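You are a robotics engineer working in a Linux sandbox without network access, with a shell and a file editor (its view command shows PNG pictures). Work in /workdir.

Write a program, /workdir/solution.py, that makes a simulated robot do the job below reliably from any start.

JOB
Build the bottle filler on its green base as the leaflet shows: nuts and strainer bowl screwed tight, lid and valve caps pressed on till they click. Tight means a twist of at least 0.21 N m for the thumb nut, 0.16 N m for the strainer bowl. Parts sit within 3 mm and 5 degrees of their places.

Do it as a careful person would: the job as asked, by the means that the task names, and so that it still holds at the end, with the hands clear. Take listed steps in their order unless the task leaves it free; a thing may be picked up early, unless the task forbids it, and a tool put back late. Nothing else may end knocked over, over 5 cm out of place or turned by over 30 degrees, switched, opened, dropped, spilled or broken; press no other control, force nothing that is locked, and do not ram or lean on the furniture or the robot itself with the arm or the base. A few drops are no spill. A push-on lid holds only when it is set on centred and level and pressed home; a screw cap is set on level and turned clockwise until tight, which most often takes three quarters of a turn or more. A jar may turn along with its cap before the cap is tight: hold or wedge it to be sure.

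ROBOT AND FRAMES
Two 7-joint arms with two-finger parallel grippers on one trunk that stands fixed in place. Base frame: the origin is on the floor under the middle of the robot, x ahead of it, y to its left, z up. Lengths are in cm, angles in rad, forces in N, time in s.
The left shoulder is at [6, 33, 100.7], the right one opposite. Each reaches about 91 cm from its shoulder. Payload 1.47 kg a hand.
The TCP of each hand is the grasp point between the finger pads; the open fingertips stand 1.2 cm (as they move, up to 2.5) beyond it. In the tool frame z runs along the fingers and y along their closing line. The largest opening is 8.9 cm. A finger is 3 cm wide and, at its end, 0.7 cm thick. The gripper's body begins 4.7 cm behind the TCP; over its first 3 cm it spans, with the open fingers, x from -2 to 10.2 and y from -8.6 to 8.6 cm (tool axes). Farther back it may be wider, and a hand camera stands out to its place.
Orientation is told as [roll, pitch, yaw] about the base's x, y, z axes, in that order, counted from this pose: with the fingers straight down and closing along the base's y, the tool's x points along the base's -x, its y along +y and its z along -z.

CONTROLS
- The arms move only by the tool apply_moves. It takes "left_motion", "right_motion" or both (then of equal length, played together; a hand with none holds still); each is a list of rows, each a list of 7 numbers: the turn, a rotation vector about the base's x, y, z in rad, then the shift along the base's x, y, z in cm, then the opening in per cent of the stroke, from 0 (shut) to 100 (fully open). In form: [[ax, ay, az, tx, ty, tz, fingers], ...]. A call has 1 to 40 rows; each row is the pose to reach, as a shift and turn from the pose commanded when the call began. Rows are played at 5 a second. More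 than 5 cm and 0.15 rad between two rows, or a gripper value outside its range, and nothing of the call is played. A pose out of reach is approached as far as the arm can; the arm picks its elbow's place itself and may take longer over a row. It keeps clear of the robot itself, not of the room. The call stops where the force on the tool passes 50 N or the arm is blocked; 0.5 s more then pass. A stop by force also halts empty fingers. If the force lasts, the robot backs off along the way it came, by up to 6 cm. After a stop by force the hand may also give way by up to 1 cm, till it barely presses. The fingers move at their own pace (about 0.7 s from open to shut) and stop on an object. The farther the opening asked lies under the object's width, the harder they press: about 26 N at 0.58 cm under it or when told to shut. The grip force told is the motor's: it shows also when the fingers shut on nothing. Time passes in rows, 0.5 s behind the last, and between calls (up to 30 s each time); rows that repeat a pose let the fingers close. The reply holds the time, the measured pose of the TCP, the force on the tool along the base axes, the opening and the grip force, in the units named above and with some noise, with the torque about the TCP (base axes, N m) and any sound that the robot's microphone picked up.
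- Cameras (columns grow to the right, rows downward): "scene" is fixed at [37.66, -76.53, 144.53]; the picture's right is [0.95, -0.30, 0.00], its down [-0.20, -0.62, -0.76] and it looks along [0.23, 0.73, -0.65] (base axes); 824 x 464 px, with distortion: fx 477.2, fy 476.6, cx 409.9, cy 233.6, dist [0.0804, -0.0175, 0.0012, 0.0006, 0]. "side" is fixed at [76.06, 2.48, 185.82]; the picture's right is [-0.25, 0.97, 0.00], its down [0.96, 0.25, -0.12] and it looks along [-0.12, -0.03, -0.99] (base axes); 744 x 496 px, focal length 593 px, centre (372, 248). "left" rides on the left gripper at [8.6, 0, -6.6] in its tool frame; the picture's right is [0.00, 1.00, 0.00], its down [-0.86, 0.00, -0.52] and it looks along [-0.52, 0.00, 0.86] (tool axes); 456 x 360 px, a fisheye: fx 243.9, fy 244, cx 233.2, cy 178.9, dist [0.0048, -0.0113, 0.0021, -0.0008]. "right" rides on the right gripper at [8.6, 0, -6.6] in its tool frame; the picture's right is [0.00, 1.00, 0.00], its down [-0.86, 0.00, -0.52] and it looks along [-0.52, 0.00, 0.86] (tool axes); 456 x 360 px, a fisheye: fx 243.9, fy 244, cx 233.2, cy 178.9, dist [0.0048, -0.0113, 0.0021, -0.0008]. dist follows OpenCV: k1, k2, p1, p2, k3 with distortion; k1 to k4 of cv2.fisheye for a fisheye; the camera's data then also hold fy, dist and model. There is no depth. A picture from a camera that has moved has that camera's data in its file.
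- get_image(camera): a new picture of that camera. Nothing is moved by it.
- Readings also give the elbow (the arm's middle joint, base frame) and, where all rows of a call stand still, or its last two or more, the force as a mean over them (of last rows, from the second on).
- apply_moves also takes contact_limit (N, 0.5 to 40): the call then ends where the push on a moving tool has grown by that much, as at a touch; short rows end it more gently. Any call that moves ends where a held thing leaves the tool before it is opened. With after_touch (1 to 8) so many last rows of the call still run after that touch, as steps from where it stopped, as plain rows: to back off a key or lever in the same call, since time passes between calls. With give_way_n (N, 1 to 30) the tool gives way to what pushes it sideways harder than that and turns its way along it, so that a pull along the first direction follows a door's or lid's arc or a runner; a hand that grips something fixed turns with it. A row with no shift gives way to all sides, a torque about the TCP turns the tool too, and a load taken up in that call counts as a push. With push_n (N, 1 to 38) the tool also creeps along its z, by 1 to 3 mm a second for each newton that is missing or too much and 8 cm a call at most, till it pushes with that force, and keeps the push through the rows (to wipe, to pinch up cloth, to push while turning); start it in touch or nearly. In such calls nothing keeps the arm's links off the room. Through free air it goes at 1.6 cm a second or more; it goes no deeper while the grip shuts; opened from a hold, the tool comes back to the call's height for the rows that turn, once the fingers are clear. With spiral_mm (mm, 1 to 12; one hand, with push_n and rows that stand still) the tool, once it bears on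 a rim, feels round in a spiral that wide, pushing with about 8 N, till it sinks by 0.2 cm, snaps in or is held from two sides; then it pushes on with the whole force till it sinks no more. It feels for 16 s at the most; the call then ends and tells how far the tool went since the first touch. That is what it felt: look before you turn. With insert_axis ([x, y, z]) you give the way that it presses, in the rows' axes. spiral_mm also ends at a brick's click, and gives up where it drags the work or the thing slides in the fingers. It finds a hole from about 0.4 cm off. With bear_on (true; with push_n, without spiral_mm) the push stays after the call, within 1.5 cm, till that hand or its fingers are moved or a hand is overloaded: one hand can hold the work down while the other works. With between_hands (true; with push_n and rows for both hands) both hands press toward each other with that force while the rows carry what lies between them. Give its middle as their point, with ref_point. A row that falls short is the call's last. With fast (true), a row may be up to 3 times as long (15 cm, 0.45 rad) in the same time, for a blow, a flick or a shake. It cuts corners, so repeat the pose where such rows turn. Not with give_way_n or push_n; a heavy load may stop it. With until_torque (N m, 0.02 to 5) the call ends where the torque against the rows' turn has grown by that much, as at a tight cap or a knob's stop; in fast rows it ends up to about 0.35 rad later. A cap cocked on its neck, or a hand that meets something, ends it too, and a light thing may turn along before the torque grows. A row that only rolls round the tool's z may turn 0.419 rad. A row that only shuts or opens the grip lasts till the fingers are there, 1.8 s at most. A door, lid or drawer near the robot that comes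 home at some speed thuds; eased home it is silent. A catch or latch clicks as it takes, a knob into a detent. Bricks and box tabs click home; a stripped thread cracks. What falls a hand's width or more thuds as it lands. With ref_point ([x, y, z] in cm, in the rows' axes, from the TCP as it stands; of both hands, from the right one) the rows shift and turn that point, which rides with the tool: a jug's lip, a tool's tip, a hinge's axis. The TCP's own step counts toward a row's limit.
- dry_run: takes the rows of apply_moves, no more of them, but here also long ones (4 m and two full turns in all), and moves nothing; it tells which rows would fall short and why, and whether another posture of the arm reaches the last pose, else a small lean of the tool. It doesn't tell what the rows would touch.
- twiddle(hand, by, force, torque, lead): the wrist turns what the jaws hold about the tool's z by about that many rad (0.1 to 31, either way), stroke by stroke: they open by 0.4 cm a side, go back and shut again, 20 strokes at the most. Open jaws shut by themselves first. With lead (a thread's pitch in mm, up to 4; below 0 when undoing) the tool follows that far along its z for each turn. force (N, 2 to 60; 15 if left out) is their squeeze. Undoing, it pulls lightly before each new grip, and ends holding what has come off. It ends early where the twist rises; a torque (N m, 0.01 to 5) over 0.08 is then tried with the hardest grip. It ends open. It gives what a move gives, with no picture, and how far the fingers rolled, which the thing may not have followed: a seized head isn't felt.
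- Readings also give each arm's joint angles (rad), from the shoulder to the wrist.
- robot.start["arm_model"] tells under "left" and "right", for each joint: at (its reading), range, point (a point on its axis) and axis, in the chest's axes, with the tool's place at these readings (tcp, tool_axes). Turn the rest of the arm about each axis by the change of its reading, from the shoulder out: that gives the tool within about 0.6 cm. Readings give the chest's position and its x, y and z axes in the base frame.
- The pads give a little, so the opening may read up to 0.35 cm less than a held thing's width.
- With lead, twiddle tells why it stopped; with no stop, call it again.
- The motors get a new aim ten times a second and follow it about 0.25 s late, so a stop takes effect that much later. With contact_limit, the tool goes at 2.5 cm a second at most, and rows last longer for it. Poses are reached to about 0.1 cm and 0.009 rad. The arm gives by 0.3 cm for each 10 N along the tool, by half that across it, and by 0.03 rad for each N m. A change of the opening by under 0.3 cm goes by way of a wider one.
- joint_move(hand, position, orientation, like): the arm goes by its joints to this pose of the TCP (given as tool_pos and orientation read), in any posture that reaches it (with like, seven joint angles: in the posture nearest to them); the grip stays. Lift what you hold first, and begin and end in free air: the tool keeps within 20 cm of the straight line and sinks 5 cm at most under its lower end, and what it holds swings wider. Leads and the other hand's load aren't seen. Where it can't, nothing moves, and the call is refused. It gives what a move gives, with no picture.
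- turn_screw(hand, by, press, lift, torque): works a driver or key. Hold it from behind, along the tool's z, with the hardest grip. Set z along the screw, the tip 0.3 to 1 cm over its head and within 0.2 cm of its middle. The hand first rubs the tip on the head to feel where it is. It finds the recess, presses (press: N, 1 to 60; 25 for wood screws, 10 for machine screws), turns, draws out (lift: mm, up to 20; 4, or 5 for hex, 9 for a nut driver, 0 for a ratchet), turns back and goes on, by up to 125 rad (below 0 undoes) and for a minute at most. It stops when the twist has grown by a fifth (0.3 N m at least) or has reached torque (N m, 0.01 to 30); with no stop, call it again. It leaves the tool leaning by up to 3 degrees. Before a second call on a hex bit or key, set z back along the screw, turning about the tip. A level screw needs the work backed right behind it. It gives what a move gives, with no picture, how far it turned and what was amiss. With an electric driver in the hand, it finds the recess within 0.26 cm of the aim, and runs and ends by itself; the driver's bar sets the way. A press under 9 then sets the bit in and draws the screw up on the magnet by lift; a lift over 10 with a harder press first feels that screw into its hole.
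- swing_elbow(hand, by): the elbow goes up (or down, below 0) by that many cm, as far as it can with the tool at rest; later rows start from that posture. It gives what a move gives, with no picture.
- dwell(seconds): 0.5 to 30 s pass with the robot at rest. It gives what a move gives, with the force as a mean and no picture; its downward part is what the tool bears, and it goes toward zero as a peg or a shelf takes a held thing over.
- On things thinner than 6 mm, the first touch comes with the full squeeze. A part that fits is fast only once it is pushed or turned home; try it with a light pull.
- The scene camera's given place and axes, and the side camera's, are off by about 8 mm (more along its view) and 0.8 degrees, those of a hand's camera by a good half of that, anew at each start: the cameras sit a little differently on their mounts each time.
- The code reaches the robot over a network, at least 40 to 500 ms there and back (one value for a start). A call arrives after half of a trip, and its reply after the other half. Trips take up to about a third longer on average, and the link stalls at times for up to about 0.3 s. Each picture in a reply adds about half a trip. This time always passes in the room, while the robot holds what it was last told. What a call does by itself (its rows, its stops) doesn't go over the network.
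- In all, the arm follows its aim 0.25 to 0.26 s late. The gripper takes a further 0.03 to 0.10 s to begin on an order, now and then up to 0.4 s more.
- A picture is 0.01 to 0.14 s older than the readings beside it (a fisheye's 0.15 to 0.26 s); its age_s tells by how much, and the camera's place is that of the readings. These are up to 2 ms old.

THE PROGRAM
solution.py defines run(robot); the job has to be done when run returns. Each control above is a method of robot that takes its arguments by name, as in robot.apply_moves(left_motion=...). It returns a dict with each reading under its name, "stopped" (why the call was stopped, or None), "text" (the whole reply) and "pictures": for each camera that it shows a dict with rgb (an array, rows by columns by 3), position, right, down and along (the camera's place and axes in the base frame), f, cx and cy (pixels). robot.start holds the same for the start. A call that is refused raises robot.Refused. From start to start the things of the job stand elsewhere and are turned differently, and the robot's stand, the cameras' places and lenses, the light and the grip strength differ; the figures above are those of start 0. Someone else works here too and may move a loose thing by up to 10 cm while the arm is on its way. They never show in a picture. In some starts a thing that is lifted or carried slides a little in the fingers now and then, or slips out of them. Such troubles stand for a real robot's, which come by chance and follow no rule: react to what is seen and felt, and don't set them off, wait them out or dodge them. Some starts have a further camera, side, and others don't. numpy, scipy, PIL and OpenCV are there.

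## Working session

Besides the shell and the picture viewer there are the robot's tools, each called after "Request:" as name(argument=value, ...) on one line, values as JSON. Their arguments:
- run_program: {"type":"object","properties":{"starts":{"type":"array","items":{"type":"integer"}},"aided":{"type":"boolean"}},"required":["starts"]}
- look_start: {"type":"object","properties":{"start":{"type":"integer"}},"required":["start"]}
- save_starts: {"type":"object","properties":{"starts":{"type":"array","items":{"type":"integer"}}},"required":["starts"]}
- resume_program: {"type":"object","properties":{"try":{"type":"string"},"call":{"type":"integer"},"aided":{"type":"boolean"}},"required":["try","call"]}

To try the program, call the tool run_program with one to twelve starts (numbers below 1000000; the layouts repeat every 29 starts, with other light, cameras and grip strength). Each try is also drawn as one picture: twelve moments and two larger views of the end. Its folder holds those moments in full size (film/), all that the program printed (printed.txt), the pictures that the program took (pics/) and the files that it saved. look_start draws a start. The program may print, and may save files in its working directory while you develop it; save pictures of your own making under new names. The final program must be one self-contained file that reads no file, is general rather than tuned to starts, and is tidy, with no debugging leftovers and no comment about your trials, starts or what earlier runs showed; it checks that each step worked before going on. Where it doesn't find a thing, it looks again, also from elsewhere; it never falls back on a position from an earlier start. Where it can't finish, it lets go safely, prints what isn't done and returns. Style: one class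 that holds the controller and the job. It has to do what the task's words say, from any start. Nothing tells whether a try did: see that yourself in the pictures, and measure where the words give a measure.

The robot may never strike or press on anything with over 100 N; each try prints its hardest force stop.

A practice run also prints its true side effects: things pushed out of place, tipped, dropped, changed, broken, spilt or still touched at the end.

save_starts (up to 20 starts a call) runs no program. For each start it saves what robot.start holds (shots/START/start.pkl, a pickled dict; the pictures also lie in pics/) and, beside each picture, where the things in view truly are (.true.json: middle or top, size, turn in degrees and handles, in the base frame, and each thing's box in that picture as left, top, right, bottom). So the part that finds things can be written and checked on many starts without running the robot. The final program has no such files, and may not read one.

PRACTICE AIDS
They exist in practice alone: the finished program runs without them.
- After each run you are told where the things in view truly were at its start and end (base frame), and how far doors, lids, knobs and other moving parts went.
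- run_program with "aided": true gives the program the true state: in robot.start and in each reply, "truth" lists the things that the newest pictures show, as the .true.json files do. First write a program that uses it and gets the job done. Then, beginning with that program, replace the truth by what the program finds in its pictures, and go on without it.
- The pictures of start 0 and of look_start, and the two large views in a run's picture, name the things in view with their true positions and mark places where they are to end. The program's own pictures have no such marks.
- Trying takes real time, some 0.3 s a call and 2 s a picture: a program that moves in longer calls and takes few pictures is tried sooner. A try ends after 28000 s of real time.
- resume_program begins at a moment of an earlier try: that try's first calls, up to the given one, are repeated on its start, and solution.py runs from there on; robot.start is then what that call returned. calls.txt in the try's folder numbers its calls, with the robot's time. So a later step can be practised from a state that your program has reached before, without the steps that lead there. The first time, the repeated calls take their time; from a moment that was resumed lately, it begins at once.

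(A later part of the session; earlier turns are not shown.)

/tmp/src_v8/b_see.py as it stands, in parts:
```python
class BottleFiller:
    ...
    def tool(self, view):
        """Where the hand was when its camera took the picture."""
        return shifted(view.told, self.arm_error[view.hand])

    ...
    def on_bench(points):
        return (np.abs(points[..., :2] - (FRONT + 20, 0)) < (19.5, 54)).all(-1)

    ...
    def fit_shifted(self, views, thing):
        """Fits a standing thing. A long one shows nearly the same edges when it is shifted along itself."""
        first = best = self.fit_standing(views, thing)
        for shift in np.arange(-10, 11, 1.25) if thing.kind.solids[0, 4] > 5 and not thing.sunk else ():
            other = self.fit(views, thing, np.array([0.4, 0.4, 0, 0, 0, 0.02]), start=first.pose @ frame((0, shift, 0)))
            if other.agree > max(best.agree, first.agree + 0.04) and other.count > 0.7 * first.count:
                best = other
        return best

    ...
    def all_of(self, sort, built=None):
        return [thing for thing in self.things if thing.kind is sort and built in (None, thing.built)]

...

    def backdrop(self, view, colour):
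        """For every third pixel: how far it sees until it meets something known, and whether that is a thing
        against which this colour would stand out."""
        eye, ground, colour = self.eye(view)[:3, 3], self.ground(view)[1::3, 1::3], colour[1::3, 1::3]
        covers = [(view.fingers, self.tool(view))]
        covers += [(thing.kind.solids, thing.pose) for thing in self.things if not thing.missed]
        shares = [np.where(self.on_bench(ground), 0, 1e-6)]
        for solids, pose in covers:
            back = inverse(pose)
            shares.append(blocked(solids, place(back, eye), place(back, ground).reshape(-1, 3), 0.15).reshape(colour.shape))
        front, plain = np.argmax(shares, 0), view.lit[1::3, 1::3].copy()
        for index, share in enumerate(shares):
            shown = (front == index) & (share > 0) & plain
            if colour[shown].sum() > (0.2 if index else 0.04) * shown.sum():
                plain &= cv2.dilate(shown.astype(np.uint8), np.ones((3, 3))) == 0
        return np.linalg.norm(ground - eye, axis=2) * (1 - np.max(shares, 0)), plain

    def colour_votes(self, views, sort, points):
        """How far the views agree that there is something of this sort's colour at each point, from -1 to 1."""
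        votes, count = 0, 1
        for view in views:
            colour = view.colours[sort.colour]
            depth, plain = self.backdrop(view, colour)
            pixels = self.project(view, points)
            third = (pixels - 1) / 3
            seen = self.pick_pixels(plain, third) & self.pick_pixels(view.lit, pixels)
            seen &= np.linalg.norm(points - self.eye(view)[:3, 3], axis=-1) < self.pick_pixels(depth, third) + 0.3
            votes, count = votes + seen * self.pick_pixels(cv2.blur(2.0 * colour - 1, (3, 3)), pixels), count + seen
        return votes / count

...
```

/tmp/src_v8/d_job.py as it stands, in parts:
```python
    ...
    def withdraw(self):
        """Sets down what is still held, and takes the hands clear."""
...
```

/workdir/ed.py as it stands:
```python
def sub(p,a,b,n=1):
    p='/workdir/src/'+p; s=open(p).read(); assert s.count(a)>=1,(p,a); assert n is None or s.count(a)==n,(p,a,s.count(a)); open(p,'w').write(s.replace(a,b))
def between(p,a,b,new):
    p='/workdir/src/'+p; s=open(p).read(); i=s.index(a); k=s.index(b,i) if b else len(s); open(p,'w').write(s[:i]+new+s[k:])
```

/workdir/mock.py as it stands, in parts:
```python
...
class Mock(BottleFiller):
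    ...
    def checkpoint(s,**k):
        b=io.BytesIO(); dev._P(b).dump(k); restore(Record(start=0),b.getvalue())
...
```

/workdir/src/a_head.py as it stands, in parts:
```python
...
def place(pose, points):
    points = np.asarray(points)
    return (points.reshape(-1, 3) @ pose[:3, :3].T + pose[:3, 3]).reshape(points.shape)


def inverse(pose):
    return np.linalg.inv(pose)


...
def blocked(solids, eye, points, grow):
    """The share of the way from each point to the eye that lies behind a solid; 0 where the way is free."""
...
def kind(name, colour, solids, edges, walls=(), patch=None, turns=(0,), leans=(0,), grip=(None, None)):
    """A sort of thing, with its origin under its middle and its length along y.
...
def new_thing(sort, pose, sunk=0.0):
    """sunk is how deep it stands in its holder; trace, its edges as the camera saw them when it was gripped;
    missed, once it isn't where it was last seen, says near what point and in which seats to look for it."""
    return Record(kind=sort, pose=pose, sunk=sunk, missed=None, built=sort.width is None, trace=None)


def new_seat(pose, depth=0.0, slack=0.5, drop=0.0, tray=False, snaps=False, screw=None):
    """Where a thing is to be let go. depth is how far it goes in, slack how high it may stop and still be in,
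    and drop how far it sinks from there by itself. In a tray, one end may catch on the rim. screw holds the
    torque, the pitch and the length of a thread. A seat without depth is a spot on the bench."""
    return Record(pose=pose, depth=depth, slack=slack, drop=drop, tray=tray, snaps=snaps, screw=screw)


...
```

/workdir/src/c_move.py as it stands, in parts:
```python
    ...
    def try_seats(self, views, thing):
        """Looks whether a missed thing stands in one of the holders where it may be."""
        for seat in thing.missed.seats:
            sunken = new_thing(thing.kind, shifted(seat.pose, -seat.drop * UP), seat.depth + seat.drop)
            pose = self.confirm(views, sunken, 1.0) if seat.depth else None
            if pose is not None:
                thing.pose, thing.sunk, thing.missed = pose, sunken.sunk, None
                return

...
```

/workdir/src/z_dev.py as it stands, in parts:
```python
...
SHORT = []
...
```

```bash
cd /workdir; cat src/z_dev.py; cat build.py final.py cases.py; cat /tmp/c0.txt | cut -c1-170
```

```text
# ---- development only
import pickle, base64, time as _time, warnings; warnings.simplefilter("ignore")
np.set_printoptions(suppress=True, precision=2, linewidth=220)
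SHORT = []
QUIET = {"candidate", "view"}
def _show(x):
    if isinstance(x, Record):
        if hasattr(x, "kind"): return "%s %s%s" % (x.kind.name, _show(x.pose), _true(x))
        return "[%s agree %.2f n %d%s]" % (_show(x.pose), x.agree, x.count, " col %.2f shown %.2f" % (x.colour, x.shown) if hasattr(x, "colour") else "")
    if isinstance(x, np.ndarray) and x.shape == (4, 4):
        if x[2, 2] < -0.3: return "%s ytr %s" % (x[:3, 3], np.round(tool_angles(x), 1))
        return "%s rpy %s" % (x[:3, 3], np.round(Rotation.from_matrix(x[:3, :3]).as_euler("xyz", degrees=True), 1))
    if isinstance(x, float): return "%.2f" % x
    return str(x)
TRUTH = {"now": [], "all": {}}
NAMES = {'sample bottle': 'bottle', 'filler column': 'column', 'filling spout': 'spout'}
def _true(x):
    c = place(x.pose, (0, 0, x.kind.height / 2))
    ts = [t for t in TRUTH["now"] if NAMES.get(t["name"], t["name"]) == x.kind.name]
    if not ts: return ""
    t = min(ts, key=lambda t: np.linalg.norm(c - t["centre"]))
    d = t["centre"] - c
    return " {T%s y%.0f t%s}" % (d, t["yaw"] + 90, t.get("tilt")) if np.linalg.norm(d) < 12 else ""
def print(*a):
    import builtins
    with open("log.txt", "a") as f: builtins.print(*a, file=f)
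    if str(a[0]).startswith(("The", "Trace", "cpu", "Not", "Done")) and not (SHORT and "slipped out of the fingers." in a): builtins.print(*a)
if "geo" in globals(): del print
def _note(self, *a):
    if a[0] not in QUIET: print("#%d" % getattr(self.robot, "n", 0), "%.0fs" % (self.reading or {}).get("time_s", 0), *[_show(x) for x in a])
BottleFiller.note = _note
KINDS = {k.name: k for k in (BASE, LEAFLET, RACK, PAN, NEST, BOTTLE, COLUMN, MANIFOLD, NUT, BOWL, STRAINER, LID, SPOUT, CAP)}
class Spy:
    def __init__(s, r, n=0): s.r = r; s.n = n; s.start = s.last = r.start; s.Refused = r.Refused
    def __getattr__(s, name):
        f = getattr(s.r, name)
        def g(**k):
            s.n += 1
            out = f(**k)
            if name == "get_image" and out.get("truth") is not None:
                t = out["truth"]; TRUTH["now"] = t["things"] if isinstance(t, dict) else t
                with open("truth.pkl", "ab") as ff: pickle.dump((s.n, TRUTH["now"]), ff)
            if name == "get_image":
                h = k["camera"]
                with open("views.pkl", "ab") as ff: pickle.dump((s.n, [s.last[h + x] for x in ("_tool_pos", "_orientation", "_grip_width")]), ff)
            else:
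                s.last = out
                with open("arms.pkl", "ab") as ff: pickle.dump((s.n, {k: v for k, v in out.items() if k not in ("pictures", "truth")}), ff)
                extra = [l for l in out["text"].split("\n") if not l.startswith(("left", "right", "chest", "time_s"))]
                if extra: print("#%d   > %s" % (s.n, " | ".join(extra)))
            return out
        return g
class _P(pickle.Pickler):
    def persistent_id(s, o):
        if isinstance(o, Record) and hasattr(o, "hold_above"): return o.name
        if isinstance(o, BottleFiller): return "self"
        if type(o).__name__ == "method": return "method " + o.__name__
class _U(pickle.Unpickler):
    def persistent_load(s, n): return getattr(s.j, n[7:]) if n.startswith("method ") else KINDS[n]
def _checkpoint(self, **extra):
    d = {k: v for k, v in self.__dict__.items() if k not in ("robot", "reading", "views")}
    d["dev"] = extra
    if hasattr(self.robot, "n"):
        try:
            with open("state_%04d.pkl" % self.robot.n, "wb") as f: _P(f).dump(d)
        except Exception as e: print("Trace checkpoint", e)
BottleFiller.checkpoint = _checkpoint
def _upto(self, n):
    for _, step in list(self.steps())[self.done:n]:
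        step(); self.done += 1; self.checkpoint()
BottleFiller.upto = _upto
_carry = BottleFiller.carry
def _dropping(self, hand, pose):
    thing = self.held.thing
    todo = getattr(self, "drop", {}).get(thing.kind.name)
    if todo and not getattr(thing, "dropped", False):
        share = todo.pop(0); thing.dropped = True
        if share is not None:
            path = self.route(hand, self.aim[hand], pose @ inverse(self.held.grip), self.held)
            k = max(1, int(share * len(path)))
            if k > 3: self.play(hand, path[:k - 3])
            part = path[max(0, k - 3):k + 3]
            rows = [[*step_to(self.aim[hand], p).tolist(), 100 * (self.opening[hand] if i < len(part) - 3 else self.held.width + 0.25) / STROKE] for i, p in enumerate(part)]
            self.call("apply_moves", **{hand + "_motion": rows})
            self.note("DROPPED", thing, share, part[-2] @ self.held.grip if self.held else "")
            thing.fell = place(thing.pose, thing.kind.middle)
            if self.held: self.lose_held()
            self.checkpoint()
            return False
    return _carry(self, hand, pose)
BottleFiller.carry = _dropping
def _chaos(self, n, **drop):
    if drop: self.drop = {k.replace("_", " "): list(v) for k, v in drop.items()}
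    for name, step in list(self.steps())[self.done:n]:
        try: step()
        except Exception as e:
            import traceback; print("Trace %d " % self.robot.n + name + " " + (repr(e) if isinstance(e, RuntimeError) else traceback.format_exc()[-400:]))
            self.checkpoint()
            if self.held: self.withdraw()
            self.things = [t for t in self.things if not t.missed]
        self.done += 1; self.checkpoint()
BottleFiller.chaos = _chaos
def _havoc(self, p):
    rnd = np.random.default_rng(int(1000 * self.measured("left")[0, 3]))
    drop = {k: [rnd.uniform(0.05, 0.98) if rnd.random() < p else None for _ in range(3)] for k in KINDS}
    SHORT.append(1); self.short = 4; self.chaos(22, **drop)
BottleFiller.havoc = _havoc
_look_for, _look_round, _screw = BottleFiller.look_for, BottleFiller.look_round, BottleFiller.fetch_nuts
def _lf(self, thing):
    self.rounds = 0; _look_for(self, thing)
    if hasattr(thing, "fell"): print("The fall", self.robot.n, thing.kind.name, thing.__dict__.pop("fell").round(0), place(thing.pose, thing.kind.middle).round(0), "lean %.0f" % lean_of(thing.pose))
def _lr(self, *a):
    self.rounds = getattr(self, "rounds", 0) + 1
    if self.rounds > getattr(self, "short", 99): raise RuntimeError("short search " + str([t.fell.round(0) for t in self.things if hasattr(t, "fell")]))
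    return _look_round(self, *a)
def _fn(self):
    _screw(self)
    for t in self.all_of(NUT): t.dropped = False
    if hasattr(self, "short"): self.drop["thumb nut"] = list(self.random.uniform(0.05, 0.98, 2))
BottleFiller.look_for, BottleFiller.look_round, BottleFiller.fetch_nuts = _lf, _lr, _fn
def restore(robot, blob):
    import io
    j = BottleFiller.__new__(BottleFiller)
    u = _U(io.BytesIO(blob)); u.j = j; j.__dict__.update(u.load()); j.robot = robot; j.reading = robot.start
    return j
RESUME = None
FRESH = "j.work()"
def run(robot):
    if RESUME:
        j = restore(Spy(robot, RESUME[0]), base64.b64decode(RESUME[1]))
        code = RESUME[2]
    else:
        j = BottleFiller(Spy(robot)); code = FRESH
    try:
        exec(code, dict(globals(), j=j))
    except Exception:
        import traceback; print("Trace " + traceback.format_exc()[-600:]); j.checkpoint()
    print("cpu", _time.process_time(), "sim", j.reading["time_s"], "calls", j.robot.n)
"""build.py [run call [code-or-file]]  -> solution.py with the development aids"""
import sys,glob,base64,os
s=''.join(open(f).read() for f in sorted(glob.glob('/workdir/src/[a-z]_*.py')))
if len(sys.argv)==2: s=s.replace('FRESH = "j.work()"','FRESH = %r'%sys.argv[1])
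if len(sys.argv)>2:
    f=[f for f in sorted(glob.glob('/workdir/runs/%s/state_*.pkl'%sys.argv[1])) if int(f[-8:-4])<=int(sys.argv[2])][-1]
    code=sys.argv[3] if len(sys.argv)>3 else "j.work()"
    if os.path.exists(code): code=open(code).read()
    s=s.replace('RESUME = None','RESUME = %r'%((int(sys.argv[2]),base64.b64encode(open(f,'rb').read()).decode(),code),))
open('/workdir/solution.py','w').write(s)
compile(s,'solution.py','exec')
"""final.py -> solution.py without the development aids"""
import glob,re,ast
s=''.join(open(f).read() for f in sorted(glob.glob('/workdir/src/[a-y]_*.py')))
out=[l for l in s.split('\n') if not re.match(r'\s*(self\.(note|checkpoint)\(|self\.results = )',l)]
s='\n'.join(out)
ast.parse(s); open('/workdir/solution.py','w').write(s)
for i,l in enumerate(out):
    if len(l)>120: print(i+1,len(l),l.strip()[:70])
print(len(out),'lines')
"""cases.py RUNGLOB [regex]: the finder on the saved searches"""
from dev import *
import re
from multiprocessing import Pool
def listing(globs,pat='.'):
    out=[]
    for g in globs.split(','):
      for d in sorted(glob.glob('/workdir/runs/'+g)):
        for l in open(d+'/log.txt'):
            m=re.match(r'#(\d+) \S+ CASE ([a-z ]+) \[.* (\d)$',l)
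            if m and re.search(pat,d[-11:]+' '+m.group(1)+' '+m.group(2)): out.append((d,int(m.group(1)),m.group(2),int(m.group(3))))
    return out
def desc(sort,p):
    z=p[:3,2]; return '%s head %.0f lean %.0f'%(place(p,(0,0,sort.height/2)).round(1),np.degrees(np.arctan2(z[1],z[0])),lean_of(p))
def load(d,n,name,k):
    j=state(d,n); j.held=None; sort=KINDS[name]
    V=[v for v in sorted(stream(d+'/views.pkl')) if v<=n][-k:]
    thing=[t for t in j.all_of(sort) if t.missed][0]
    try: T=stream(d+'/truth.pkl')
    except Exception: T={}
    tr=[t for v in V for t in T.get(v,[]) if NAMES.get(t['name'],t['name'])==name]
    tr={tuple(x['centre']):x.get('tilt',0) for x in tr if all(np.linalg.norm(place(t.pose,(0,0,sort.height/2))-x['centre'])>0.8 for t in j.all_of(sort) if not t.missed)}
    return j,thing,[P(j,d,v) for v in V],tr
def one(c):
    try: j,thing,views,tr=load(*c)
    except Exception as e: return '%s %d ERR %r'%(c[0][-11:],c[1],e)
    j.note=lambda *a:None; t0=time.process_time(); sort=thing.kind; j.results=[]
    j.try_seats(views,thing); seat=not thing.missed
    pose=thing.pose if seat else j.find_anyhow(views,thing)
    e=min([(np.linalg.norm(place(pose,(0,0,sort.height/2))-k),abs(lean_of(pose)-v)) for k,v in tr.items()],default=None) if pose is not None else None
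    verdict='ok' if e and e[0]<.5 and e[1]<8 else 'none' if pose is None and not tr else 'MISS' if pose is None else 'WRONG' if tr else 'UNK'
    r=j.results[0] if j.results else None
    return '%-5s %s %d %s %s %s | %s %.0fs'%(verdict,c[0][-11:],c[1],c[2],'seat' if seat else r and 'w%.2f a%.2f n%d s%.2f'%(r.worth,r.agree,r.count,r.score),desc(sort,pose) if pose is not None else r and desc(sort,r.pose),tr if verdict!='ok' else '',time.process_time()-t0)
if __name__=='__main__':
    C=listing(*sys.argv[1:])
    with Pool(2) as p:
        for l in p.imap(one,C): print(l,flush=True)
ok    027_start39 316 manifold w0.93 a0.88 n1070 s0.50 [55.6  2.1 75.9] head 0 lean 0 |  20s
ok    027_start40 111 bottle nest w0.99 a0.94 n903 s0.79 [57.5 28.2 75.3] head 0 lean 0 |  16s
ok    027_start40 195 bottle w0.90 a0.90 n612 s1.03 [78.3  8.7 75.6] head 0 lean 92 |  15s
ok    027_start40 217 bottle w0.89 a0.89 n628 s0.99 [78.4  8.8 75.6] head 0 lean 92 |  16s
ok    027_start41 96 drip pan seat [69.7 -1.3 75.9] head 0 lean 0 |  1s
ok    027_start41 328 column seat [ 73.  -22.5  83.1] head 0 lean 0 |  1s
ok    027_start43 127 bottle nest w0.87 a0.82 n892 s1.05 [64.1 40.2 75.4] head 0 lean 0 |  15s
ok    027_start45 232 thumb nut w1.00 a0.95 n351 s1.04 [77.1 -8.6 74.8] head 0 lean 0 |  20s
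ok    027_start45 251 thumb nut w1.00 a0.95 n340 s1.04 [77.1 -8.6 74.8] head 0 lean 0 |  24s
ok    027_start46 463 strainer w0.82 a0.77 n726 s0.56 [ 57.5 -25.5  75.9] head 0 lean 0 |  26s
ok    028_start48 111 bottle nest w0.99 a0.94 n830 s1.05 [65.8 31.2 75.4] head 0 lean 0 |  19s
ok    028_start48 171 bottle w0.88 a0.83 n597 s0.86 [82.  38.6 75.5] head 141 lean 90 |  16s
MISS  028_start48 470 thumb nut w0.44 a0.39 n292 s0.46 [44.7  1.2 75.5] head -22 lean 90 | {(-135.2, 36.1, 1.9): 100, (-121.1, 58.3, 2.5): 116, (-116.9, 115.1, 1.9): 124,
MISS  028_start48 486 thumb nut w0.59 a0.54 n140 s0.32 [ 56.  -59.2  75.5] head 151 lean 90 | {(-66.8, 136.4, 0.8): 180} 18s
WRONG 028_start48 501 thumb nut w0.75 a0.75 n52 s0.67 [ 50.6 -17.4  76.9] head 25 lean 131 | {(-66.8, 136.4, 0.8): 180} 35s
WRONG 028_start48 519 thumb nut w0.62 a0.66 n224 s0.51 [ 54.6 -56.5  75.8] head 94 lean 155 | {(-66.8, 136.4, 0.8): 180} 19s
MISS  028_start48 535 thumb nut w0.42 a0.37 n338 s0.57 [ 44.3 -37.2  75.5] head 173 lean 90 | {(-66.8, 136.4, 0.8): 180} 37s
MISS  028_start48 558 thumb nut w0.24 a0.54 n306 s0.51 [43.8 -2.  76.9] head -171 lean 90 | {(-66.8, 136.4, 0.8): 180} 33s
WRONG 028_start48 577 thumb nut w0.99 a0.99 n117 s0.40 [ 56.9 -26.9  79.1] head 80 lean 161 | {(-66.8, 136.4, 0.8): 180} 19s
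MISS  028_start48 594 thumb nut w0.22 a0.47 n201 s0.53 [ 55.6 -60.6  76.8] head 103 lean 90 | {(-66.8, 136.4, 0.8): 180} 32s
MISS  028_start48 613 thumb nut w0.25 a0.20 n286 s0.32 [ 44.  -20.   75.5] head -95 lean 90 | {(-66.8, 136.4, 0.8): 180} 20s
MISS  028_start48 628 thumb nut w0.47 a0.42 n288 s0.53 [ 49.1 -29.9  75.5] head -130 lean 90 | {(-66.8, 136.4, 0.8): 180} 16s
WRONG 028_start48 646 thumb nut w0.92 a0.92 n171 s0.49 [86.9 42.3 76.5] head 151 lean 143 | {(-66.8, 136.4, 0.8): 180} 17s
WRONG 028_start48 663 thumb nut w0.95 a0.95 n110 s0.24 [89.1 23.6 76.4] head 158 lean 153 | {(-66.8, 136.4, 0.8): 180} 16s
ok    028_start49 365 thumb nut w0.94 a0.89 n346 s0.99 [60.3 23.5 74.9] head 0 lean 0 |  22s
ok    028_start50 203 thumb nut w0.97 a0.92 n359 s1.03 [76.8 22.3 74.9] head 0 lean 0 |  22s
ok    028_start50 226 thumb nut w1.01 a0.96 n350 s1.06 [76.8 22.3 74.9] head 0 lean 0 |  20s
MISS  028_start50 332 column w0.24 a0.30 n333 s0.36 [69.5 -8.9 86.5] head -16 lean 152 | {(71.2, -13.2, 80.9): 48} 17s
ok    028_start50 347 column w0.84 a0.84 n530 s0.56 [ 71.2 -13.2  80.9] head 79 lean 48 |  15s
MISS  028_start50 700 valve cap None None | {(-35.0, -3.1, 1.5): 90} 10s
MISS  028_start50 716 valve cap None None | {(-35.0, -3.1, 1.5): 90} 8s
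MISS  028_start50 734 valve cap None None | {(-35.0, -3.1, 1.5): 90} 8s
MISS  028_start50 750 valve cap None None | {(-35.0, -3.1, 1.5): 90} 8s
MISS  028_start50 765 valve cap None None | {(-35.0, -3.1, 1.5): 90} 10s
MISS  028_start50 788 valve cap None None | {(-35.0, -3.1, 1.5): 90} 9s
MISS  028_start50 802 valve cap w0.71 a0.71 n48 s0.12 [91.  31.5 81.9] head 100 lean 141 | {(-35.0, -3.1, 1.5): 90} 10s
MISS  028_start50 817 valve cap None None | {(-35.0, -3.1, 1.5): 90} 8s
MISS  028_start50 834 valve cap None None | {(-35.0, -3.1, 1.5): 90} 10s
ok    028_start52 129 bottle w0.79 a0.74 n565 s1.03 [70.5 37.7 78.1] head 0 lean 0 |  12s
WRONG 029_start47 316 thumb nut w0.63 a0.58 n125 s0.62 [48.7 47.3 75.5] head -170 lean 90 | {(80.2, 10.6, 74.8): 0, (63.1, 40.9, 74.8): 0} 30s
WRONG 029_start47 337 thumb nut w0.73 a0.73 n124 s0.71 [84.7 -0.6 75.2] head -4 lean 56 | {(80.2, 10.6, 74.8): 0} 28s
MISS  029_start47 358 thumb nut w0.54 a0.55 n106 s0.64 [67.4 41.  75.2] head -174 lean 72 | {(80.2, 10.6, 74.8): 0} 29s
MISS  029_start47 391 thumb nut w-1.69 a0.30 n82 s0.49 [ 43.5 -30.   82.6] head 86 lean 90 | {(63.0, -9.2, 74.8): 180} 30s
MISS  029_start47 424 thumb nut w0.27 a0.53 n36 s0.63 [79.7 24.4 76.1] head 0 lean 0 | {(32.6, -61.2, 0.8): 180} 30s
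MISS  029_start47 440 thumb nut w0.44 a0.39 n67 s0.57 [53.  23.8 75.5] head 179 lean 90 | {(32.6, -61.2, 0.8): 180} 24s
MISS  029_start47 459 thumb nut w0.28 a0.23 n124 s0.67 [ 59.4 -24.1  74.8] head 0 lean 0 | {(32.6, -61.2, 0.8): 180} 16s
WRONG 029_start47 471 thumb nut w0.73 a0.77 n119 s0.61 [58.1 20.5 74.9] head 169 lean 48 | {(32.6, -61.2, 0.8): 180} 24s
WRONG 029_start47 494 thumb nut w0.63 a0.62 n127 s0.53 [85.9 21.  78.6] head 71 lean 90 | {(32.6, -61.2, 0.8): 180} 30s
MISS  029_start47 514 thumb nut w0.54 a0.59 n128 s0.41 [54.2 45.5 75.1] head -149 lean 76 | {(32.6, -61.2, 0.8): 180} 33s
WRONG 029_start47 528 thumb nut w0.78 a0.86 n159 s0.69 [55.4 45.6 75.1] head 36 lean 101 | {(32.6, -61.2, 0.8): 180} 29s
MISS  029_start47 550 thumb nut w0.37 a0.45 n200 s0.44 [53.9 25.6 74.6] head -119 lean 29 | {(32.6, -61.2, 0.8): 180} 33s
WRONG 029_start47 571 thumb nut w0.64 a0.89 n132 s0.74 [48.  48.7 74.6] head -93 lean 122 | {(32.6, -61.2, 0.8): 180} 29s
WRONG 029_start47 593 thumb nut w0.71 a0.66 n96 s0.53 [55.3 42.  74.8] head 0 lean 0 | {(32.6, -61.2, 0.8): 180} 32s
MISS  029_start47 612 thumb nut w0.50 a0.50 n256 s0.62 [59.2 29.7 75.8] head -57 lean 104 | {(32.6, -61.2, 0.8): 180} 22s
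MISS  029_start47 634 thumb nut w0.44 a0.39 n137 s0.56 [53.5 38.8 75.5] head 6 lean 90 | {(32.6, -61.2, 0.8): 180} 29s
none  029_start47 663 valve cap w-0.05 a0.69 n141 s0.26 [54.   3.4 78.3] head -48 lean 90 | {} 14s
none  029_start47 693 valve cap w0.17 a0.15 n169 s0.11 [ 63.3 -23.4  75. ] head 0 lean 0 | {} 12s
none  029_start47 709 valve cap w0.19 a0.14 n333 s0.53 [ 63.1 -13.4  75. ] head 0 lean 0 | {} 22s
MISS  029_start47 785 valve cap w0.55 a0.50 n408 s0.31 [56.3  6.2 75.4] head -77 lean 90 | {(57.2, 7.0, 75.5): 90} 19s
MISS  029_start47 875 thumb nut w-0.16 a0.39 n314 s0.88 [ 52.1 -10.8  77.6] head -32 lean 83 | {(32.6, -61.2, 0.8): 180, (60.7, 2.3, 0.8): 0} 32s
MISS  029_start47 896 thumb nut None None | {(32.6, -61.2, 0.8): 180, (60.7, 2.3, 0.8): 0} 8s
MISS  029_start47 915 thumb nut w0.39 a0.34 n373 s0.26 [72.4 46.6 75.5] head 178 lean 90 | {(32.6, -61.2, 0.8): 180, (60.7, 2.3, 0.8): 0} 33s
MISS  029_start47 945 valve cap w0.61 a0.90 n21 s0.13 [ 69.3 -13.2  76.8] head 112 lean 99 | {(30.7, -9.1, 1.0): 0} 12s
MISS  029_start47 961 valve cap None None | {(30.7, -9.1, 1.0): 0} 8s
WRONG 029_start47 976 valve cap w0.68 a0.63 n109 s0.12 [68.8 21.4 75.4] head 48 lean 90 | {(30.7, -9.1, 1.0): 0} 19s
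MISS  029_start47 1000 valve cap w-0.56 a0.80 n30 s0.34 [95.5 -4.3 80.4] head -83 lean 90 | {(30.7, -9.1, 1.0): 0} 14s
MISS  029_start47 1021 valve cap None None | {(30.7, -9.1, 1.0): 0} 11s
MISS  029_start47 1041 valve cap None None | {(30.7, -9.1, 1.0): 0} 9s
MISS  029_start47 1056 valve cap None None | {(30.7, -9.1, 1.0): 0} 10s
MISS  029_start47 1075 valve cap None None | {(30.7, -9.1, 1.0): 0} 9s
MISS  029_start47 1098 valve cap None None | {(30.7, -9.1, 1.0): 0} 8s
WRONG 029_start47 1111 valve cap w0.63 a0.58 n128 s0.29 [45.8 39.3 75. ] head -72 lean 180 | {(30.7, -9.1, 1.0): 0} 12s
WRONG 029_start47 1136 strainer w0.74 a0.69 n170 s0.26 [76.7 -1.2 76.2] head -27 lean 90 | {(56.8, -30.1, 75.9): 0} 18s
MISS  029_start47 1162 strainer w-0.50 a0.00 n0 s0.14 [ 73.9 -43.2  76.9] head 118 lean 120 | {(56.8, -30.1, 75.9): 0} 9s
MISS  029_start47 1187 strainer None None | {(56.8, -30.1, 75.9): 0} 10s
MISS  029_start47 1213 strainer w0.35 a0.30 n251 s0.36 [51.  -0.2 75.9] head -19 lean 180 | {(56.8, -30.1, 75.9): 0} 32s
MISS  029_start47 1238 strainer None None | {(56.8, -30.1, 75.9): 0} 9s
MISS  029_start47 1264 strainer None None | {(56.8, -30.1, 75.9): 0} 8s
MISS  029_start47 1289 strainer None None | {(56.8, -30.1, 75.9): 0} 10s
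MISS  029_start47 1374 valve cap None None | {(30.7, -9.1, 1.0): 0} 9s
```

```bash
cd /workdir; kill -- -$(cat /tmp/bash_jobs.1000/875b53eb0f64/pid); cp -r src /tmp/src_v9; cat ed.py; cat > /tmp/e1.py <<'EOF'
import sys; sys.path.insert(0,'/workdir')
from ed import *
sub('z_dev','''not (SHORT and "slipped out of the fingers." in a)''','''not (SHORT and str(a[-1]).startswith("slipped"))''')
sub('z_dev','''            self.checkpoint()
            if self.held: self.withdraw()''','''            self.checkpoint()
            if isinstance(e, ValueError): break
            if self.held: self.withdraw()''')
sub('b_see','''if thing.kind.solids[0, 4] > 5 and not thing.sunk else ():''','''if thing.kind.solids[0, 4] > 5 else ():''')
sub('c_move','''            if pose is not None:
                thing.pose, thing.sunk, thing.missed = pose, sunken.sunk, None''','''            if pose is not None and np.linalg.norm(pose[:2, 3] - seat.pose[:2, 3]) < 1.2:
                thing.pose, thing.sunk, thing.missed = pose, sunken.sunk, None''')
between('b_see','''    def backdrop(self''','''    def colour_votes(''','''    def backdrop(self, view, sort):
        """For every third pixel: how far it sees until it meets something known, and whether that is a thing
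        against which this sort would stand out by its colour."""
        eye, ground = self.eye(view)[:3, 3], self.ground(view)[1::3, 1::3]
        colour, plain = view.colours[sort.colour][1::3, 1::3], view.lit[1::3, 1::3].copy()
        covers = [(view.fingers, self.tool(view))]
        covers += [(thing.kind.solids, thing.pose) for thing in self.things if not thing.missed]
        shares = [np.where(self.on_bench(ground), 0, 1e-6)]
        for solids, pose in covers:
            back = inverse(pose)
            share = blocked(solids, place(back, eye), place(back, ground).reshape(-1, 3), 0.15)
            shares.append(share.reshape(colour.shape))
        front = np.argmax(shares, 0)
        own = np.sort(2 * sort.half)[1:].prod() * (view.lens["f"] / 3 / (eye[2] - self.bench)) ** 2
        for index, share in enumerate(shares):
            shown = (front == index) & (share > 0) & plain
            allowed = 0.2 * shown.sum() + min(own, 0.3 * shown.sum()) if index else 0.04 * shown.sum()
            if colour[shown].sum() > allowed:
                plain &= cv2.dilate(shown.astype(np.uint8), np.ones((3, 3))) == 0
        return np.linalg.norm(ground - eye, axis=2) * (1 - np.max(shares, 0)), plain

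''')
sub('b_see','depth, plain = self.backdrop(view, colour)','depth, plain = self.backdrop(view, sort)')
EOF
python3 /tmp/e1.py; grep -n "def backdrop" -A24 src/b_see.py | tail -8
export OMP_NUM_THREADS=1 OPENBLAS_NUM_THREADS=1; time python3 cases.py '030_*'
```

```text
def sub(p,a,b,n=1):
    p='/workdir/src/'+p; s=open(p).read(); assert s.count(a)>=1,(p,a); assert n is None or s.count(a)==n,(p,a,s.count(a)); open(p,'w').write(s.replace(a,b))
def between(p,a,b,new):
    p='/workdir/src/'+p; s=open(p).read(); i=s.index(a); k=s.index(b,i) if b else len(s); open(p,'w').write(s[:i]+new+s[k:])
369-    def colour_votes(self, views, sort, points):
370-        """How far the views agree that there is something of this sort's colour at each point, from -1 to 1."""
371-        votes, count = 0, 1
372-        for view in views:
373-            colour = view.colours[sort.colour]
374-            depth, plain = self.backdrop(view, colour)
375-            pixels = self.project(view, points)
376-            third = (pixels - 1) / 3
MISS  030_start53 84 drip pan w0.38 a0.53 n395 s0.42 [71.3 -1.1 79.6] head 178 lean 129 | {(70.7, 1.8, 76.5): 0} 14s
WRONG 030_start53 97 drip pan w0.63 a0.73 n114 s0.21 [71.   2.2 77. ] head -173 lean 144 | {(70.7, 1.8, 76.5): 0} 13s
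030_start53 116 ERR IndexError('list index out of range')
030_start53 150 ERR IndexError('list index out of range')
030_start53 178 ERR IndexError('list index out of range')
MISS  030_start53 206 column w0.45 a0.55 n369 s0.73 [ 63.4 -24.7  77.9] head -168 lean 110 | {(63.5, -24.2, 77.2): 110} 14s
MISS  030_start53 222 column w0.55 a0.55 n326 s0.43 [ 62.8 -23.6  77.7] head 173 lean 90 | {(63.5, -24.2, 77.2): 110} 15s
ok    030_start53 235 column w0.85 a0.86 n429 s0.71 [ 63.6 -24.1  77.1] head -169 lean 110 |  21s
030_start53 251 ERR IndexError('list index out of range')
030_start54 84 ERR IndexError('list index out of range')
030_start54 120 ERR IndexError('list index out of range')
030_start54 176 ERR IndexError('list index out of range')
030_start54 212 ERR IndexError('list index out of range')
WRONG 030_start54 632 thumb nut w0.94 a0.94 n160 s0.50 [88.8 17.7 76.2] head -23 lean 59 | {(70.1, 4.1, 77.1): 43} 16s
MISS  030_start54 653 thumb nut w0.58 a0.58 n226 s0.54 [69.4  4.2 78.2] head -24 lean 77 | {(70.1, 4.1, 77.1): 43} 13s
MISS  030_start54 674 thumb nut w0.35 a0.52 n242 s0.84 [57.2 11.1 75.2] head -146 lean 69 | {(70.1, 4.1, 77.1): 43} 18s
030_start54 694 ERR IndexError('list index out of range')Traceback (most recent call last):
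  File "/tmp/e1.py", line 3, in <module>
    sub('z_dev','''not (SHORT and "slipped out of the fingers." in a)''','''not (SHORT and str(a[-1]).startswith("slipped"))''')
    ~~~^^^^^^^^^^^^^^^^^^^^^^^^^^^^^^^^^^^^^^^^^^^^^^^^^^^^^^^^^^^^^^^^^^^^^^^^^^^^^^^^^^^^^^^^^^^^^^^^^^^^^^^^^^^^^^^^^^^^^^^^^
  File "/workdir/ed.py", line 2, in sub
    p='/workdir/src/'+p; s=open(p).read(); assert s.count(a)>=1,(p,a); assert n is None or s.count(a)==n,(p,a,s.count(a)); open(p,'w').write(s.replace(a,b))
                           ~~~~^^^
FileNotFoundError: [Errno 2] No such file or directory: '/workdir/src/z_dev'

real	1m11.152s
user	1m44.086s
sys	0m23.956s
```

```bash
cd /workdir; sed -i "s#p='/workdir/src/'+p;#p='/workdir/src/'+p.replace('.py','')+'.py';#" ed.py; python3 /tmp/e1.py; python3 - <<'EOF'
s=open('/workdir/cases.py').read()
s=s.replace("    thing=[t for t in j.all_of(sort) if t.missed][0]\n","""    c=[t for t in j.all_of(sort) if t.missed]
    if not c:
        c=[t for t in j.all_of(sort) if not t.built and hasattr(t,'dropped')][-1:] or [new_thing(sort,np.eye(4))]
        if all(c[0] is not t for t in j.things): j.things.append(c[0])
        c[0].missed=Record(near=None,seats=[new_seat(c[0].pose,c[0].sunk)])
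    thing=c[0]
""")
open('/workdir/cases.py','w').write(s)
EOF
cat dev.py | head -40; export OMP_NUM_THREADS=1 OPENBLAS_NUM_THREADS=1; time python3 cases.py '030_*'
```

```text
import glob,time,sys,json,pickle
import geo
exec(''.join(open(f).read() for f in sorted(glob.glob('/workdir/src/[a-z]_*.py'))))
np.set_printoptions(suppress=True,precision=2,linewidth=200)
def mk(s=0):
    return BottleFiller(Record(start=geo.start(s),Refused=RuntimeError))
MOUNT0=np.array([[0,-.8556,-.5177,8.6],[1,0,0,0],[0,-.5177,.8556,-6.6],[0,0,0,1.]]); MOUNT0[:3,:3]=Rotation.from_matrix(MOUNT0[:3,:3]).as_matrix()
def F(j,f,opening=8.9):
    """a view from a picture file alone"""
    pic=geo.load(f); return j.make_view('left' if 'left' in f else 'right',pic,j.camera_pose(pic)@inverse(MOUNT0),opening)
def stream(f):
    out={}
    with open(f,'rb') as f:
        while True:
            try: n,t=pickle.load(f); out[n]=t
            except EOFError: return out
def overlay(j,v,things,s=2,crop=None,gain=1.4,label=''):
    im=cv2.resize(np.clip(v.lens['rgb'][:,:,::-1]*float(gain),0,255).astype(np.uint8),None,fx=s,fy=s,interpolation=cv2.INTER_CUBIC)
    for t in things:
        e=j.visible_edges(v,t,t.pose)
        for u in j.project(v,place(t.pose,e[:,:3])): cv2.circle(im,tuple(np.round(((u+.5)*s-.5)*16).astype(int).tolist()),13,(0,255,0) if t.kind.colour in('red','orange') else (255,0,255),-1,cv2.LINE_AA,4)
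    if crop:
        u=((j.project(v,place(things[0].pose,things[0].kind.solids[0,:3]))+.5)*s)
        im=cv2.getRectSubPix(im,(crop,crop),(float(u[0]),float(u[1])))
    cv2.putText(im,label,(3,12),0,.45,(0,255,255),1)
    return im
def sheet(ims,out='v/a.png',cols=2):
    ims=list(ims)
    while len(ims)%cols: ims.append(ims[0]*0)
    cv2.imwrite(out,np.vstack([np.hstack(ims[i:i+cols]) for i in range(0,len(ims),cols)]))
import io
def rundir(run,s=None): return sorted(glob.glob(f'/workdir/runs/{run:03d}_'+('*' if s is None else f'start{s}')))[0]
def state(d,call=None):
    fs=sorted(glob.glob(d+'/state_*.pkl'))
    f=[f for f in fs if call is None or int(f[-8:-4])<=call]
    f=f[-1] if f else fs[0]
    j=restore(Record(start=None,Refused=RuntimeError),open(f,'rb').read())
    for t in j.things:
        t.kind=KINDS[t.kind.name]
    if hasattr(j,'mount_error'): j.mount={h:MOUNT0@j.mount_error[h] for h in HANDS}; j.snapped=False
ok    030_start53 84 drip pan w0.91 a0.91 n680 s1.04 [70.6  1.9 76.4] head -13 lean 1 |  21s
ok    030_start53 97 drip pan w0.96 a0.91 n539 s0.81 [70.6  1.9 76.6] head 0 lean 0 |  20s
ok    030_start53 116 drip pan w0.96 a0.96 n680 s1.00 [70.6  1.8 76.5] head 7 lean 2 |  15s
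ok    030_start53 150 thumb nut w0.95 a0.92 n325 s1.01 [70.7 22.7 74.9] head 0 lean 0 |  18s
ok    030_start53 178 column w0.82 a0.77 n460 s0.16 [ 63.5 -28.7  82.5] head 0 lean 0 |  36s
WRONG 030_start53 206 column w0.72 a0.76 n334 s0.75 [ 62.7 -24.3  76.9] head -169 lean 109 | {(63.5, -24.2, 77.2): 110} 17s
MISS  030_start53 222 column w0.45 a0.57 n293 s0.65 [ 62.1 -25.4  76.4] head -171 lean 107 | {(63.5, -24.2, 77.2): 110} 18s
ok    030_start53 235 column w0.85 a0.86 n429 s0.71 [ 63.6 -24.1  77.1] head -169 lean 110 |  20s
MISS  030_start53 251 column w0.42 a0.52 n441 s0.74 [ 63.4 -24.6  77.9] head -168 lean 111 | {(63.5, -24.2, 77.2): 110} 12s
WRONG 030_start54 84 drip pan seat [69.5 -2.4 75.9] head 0 lean 0 | {(69.5, 4.5, 76.4): 4} 7s
ok    030_start54 120 thumb nut w0.92 a0.87 n351 s1.07 [63.  15.3 74.8] head 0 lean 0 |  24s
WRONG 030_start54 176 column w0.83 a0.80 n356 s0.74 [ 75.4 -14.1  75.2] head -90 lean 90 | {(75.4, -10.1, 75.2): 90} 18s
ok    030_start54 212 manifold w0.88 a0.83 n707 s0.51 [58.7 -0.9 75.8] head -165 lean 90 |  20s
WRONG 030_start54 632 thumb nut w0.73 a0.73 n373 s0.51 [88.  17.7 77.3] head -26 lean 48 | {(70.1, 4.1, 77.1): 43} 19s
WRONG 030_start54 653 thumb nut w0.67 a0.62 n144 s0.61 [64.  -8.4 75.5] head 172 lean 90 | {(70.1, 4.1, 77.1): 43} 33s
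MISS  030_start54 674 thumb nut w0.45 a0.71 n216 s0.84 [80.3 56.7 76.3] head 46 lean 27 | {(70.1, 4.1, 77.1): 43} 22s
WRONG 030_start54 694 thumb nut w0.96 a0.96 n239 s0.56 [88.  17.9 77.2] head -31 lean 41 | {(70.1, 4.1, 77.1): 43} 15s
real	3m5.730s
user	4m48.993s
sys	0m57.495s
```

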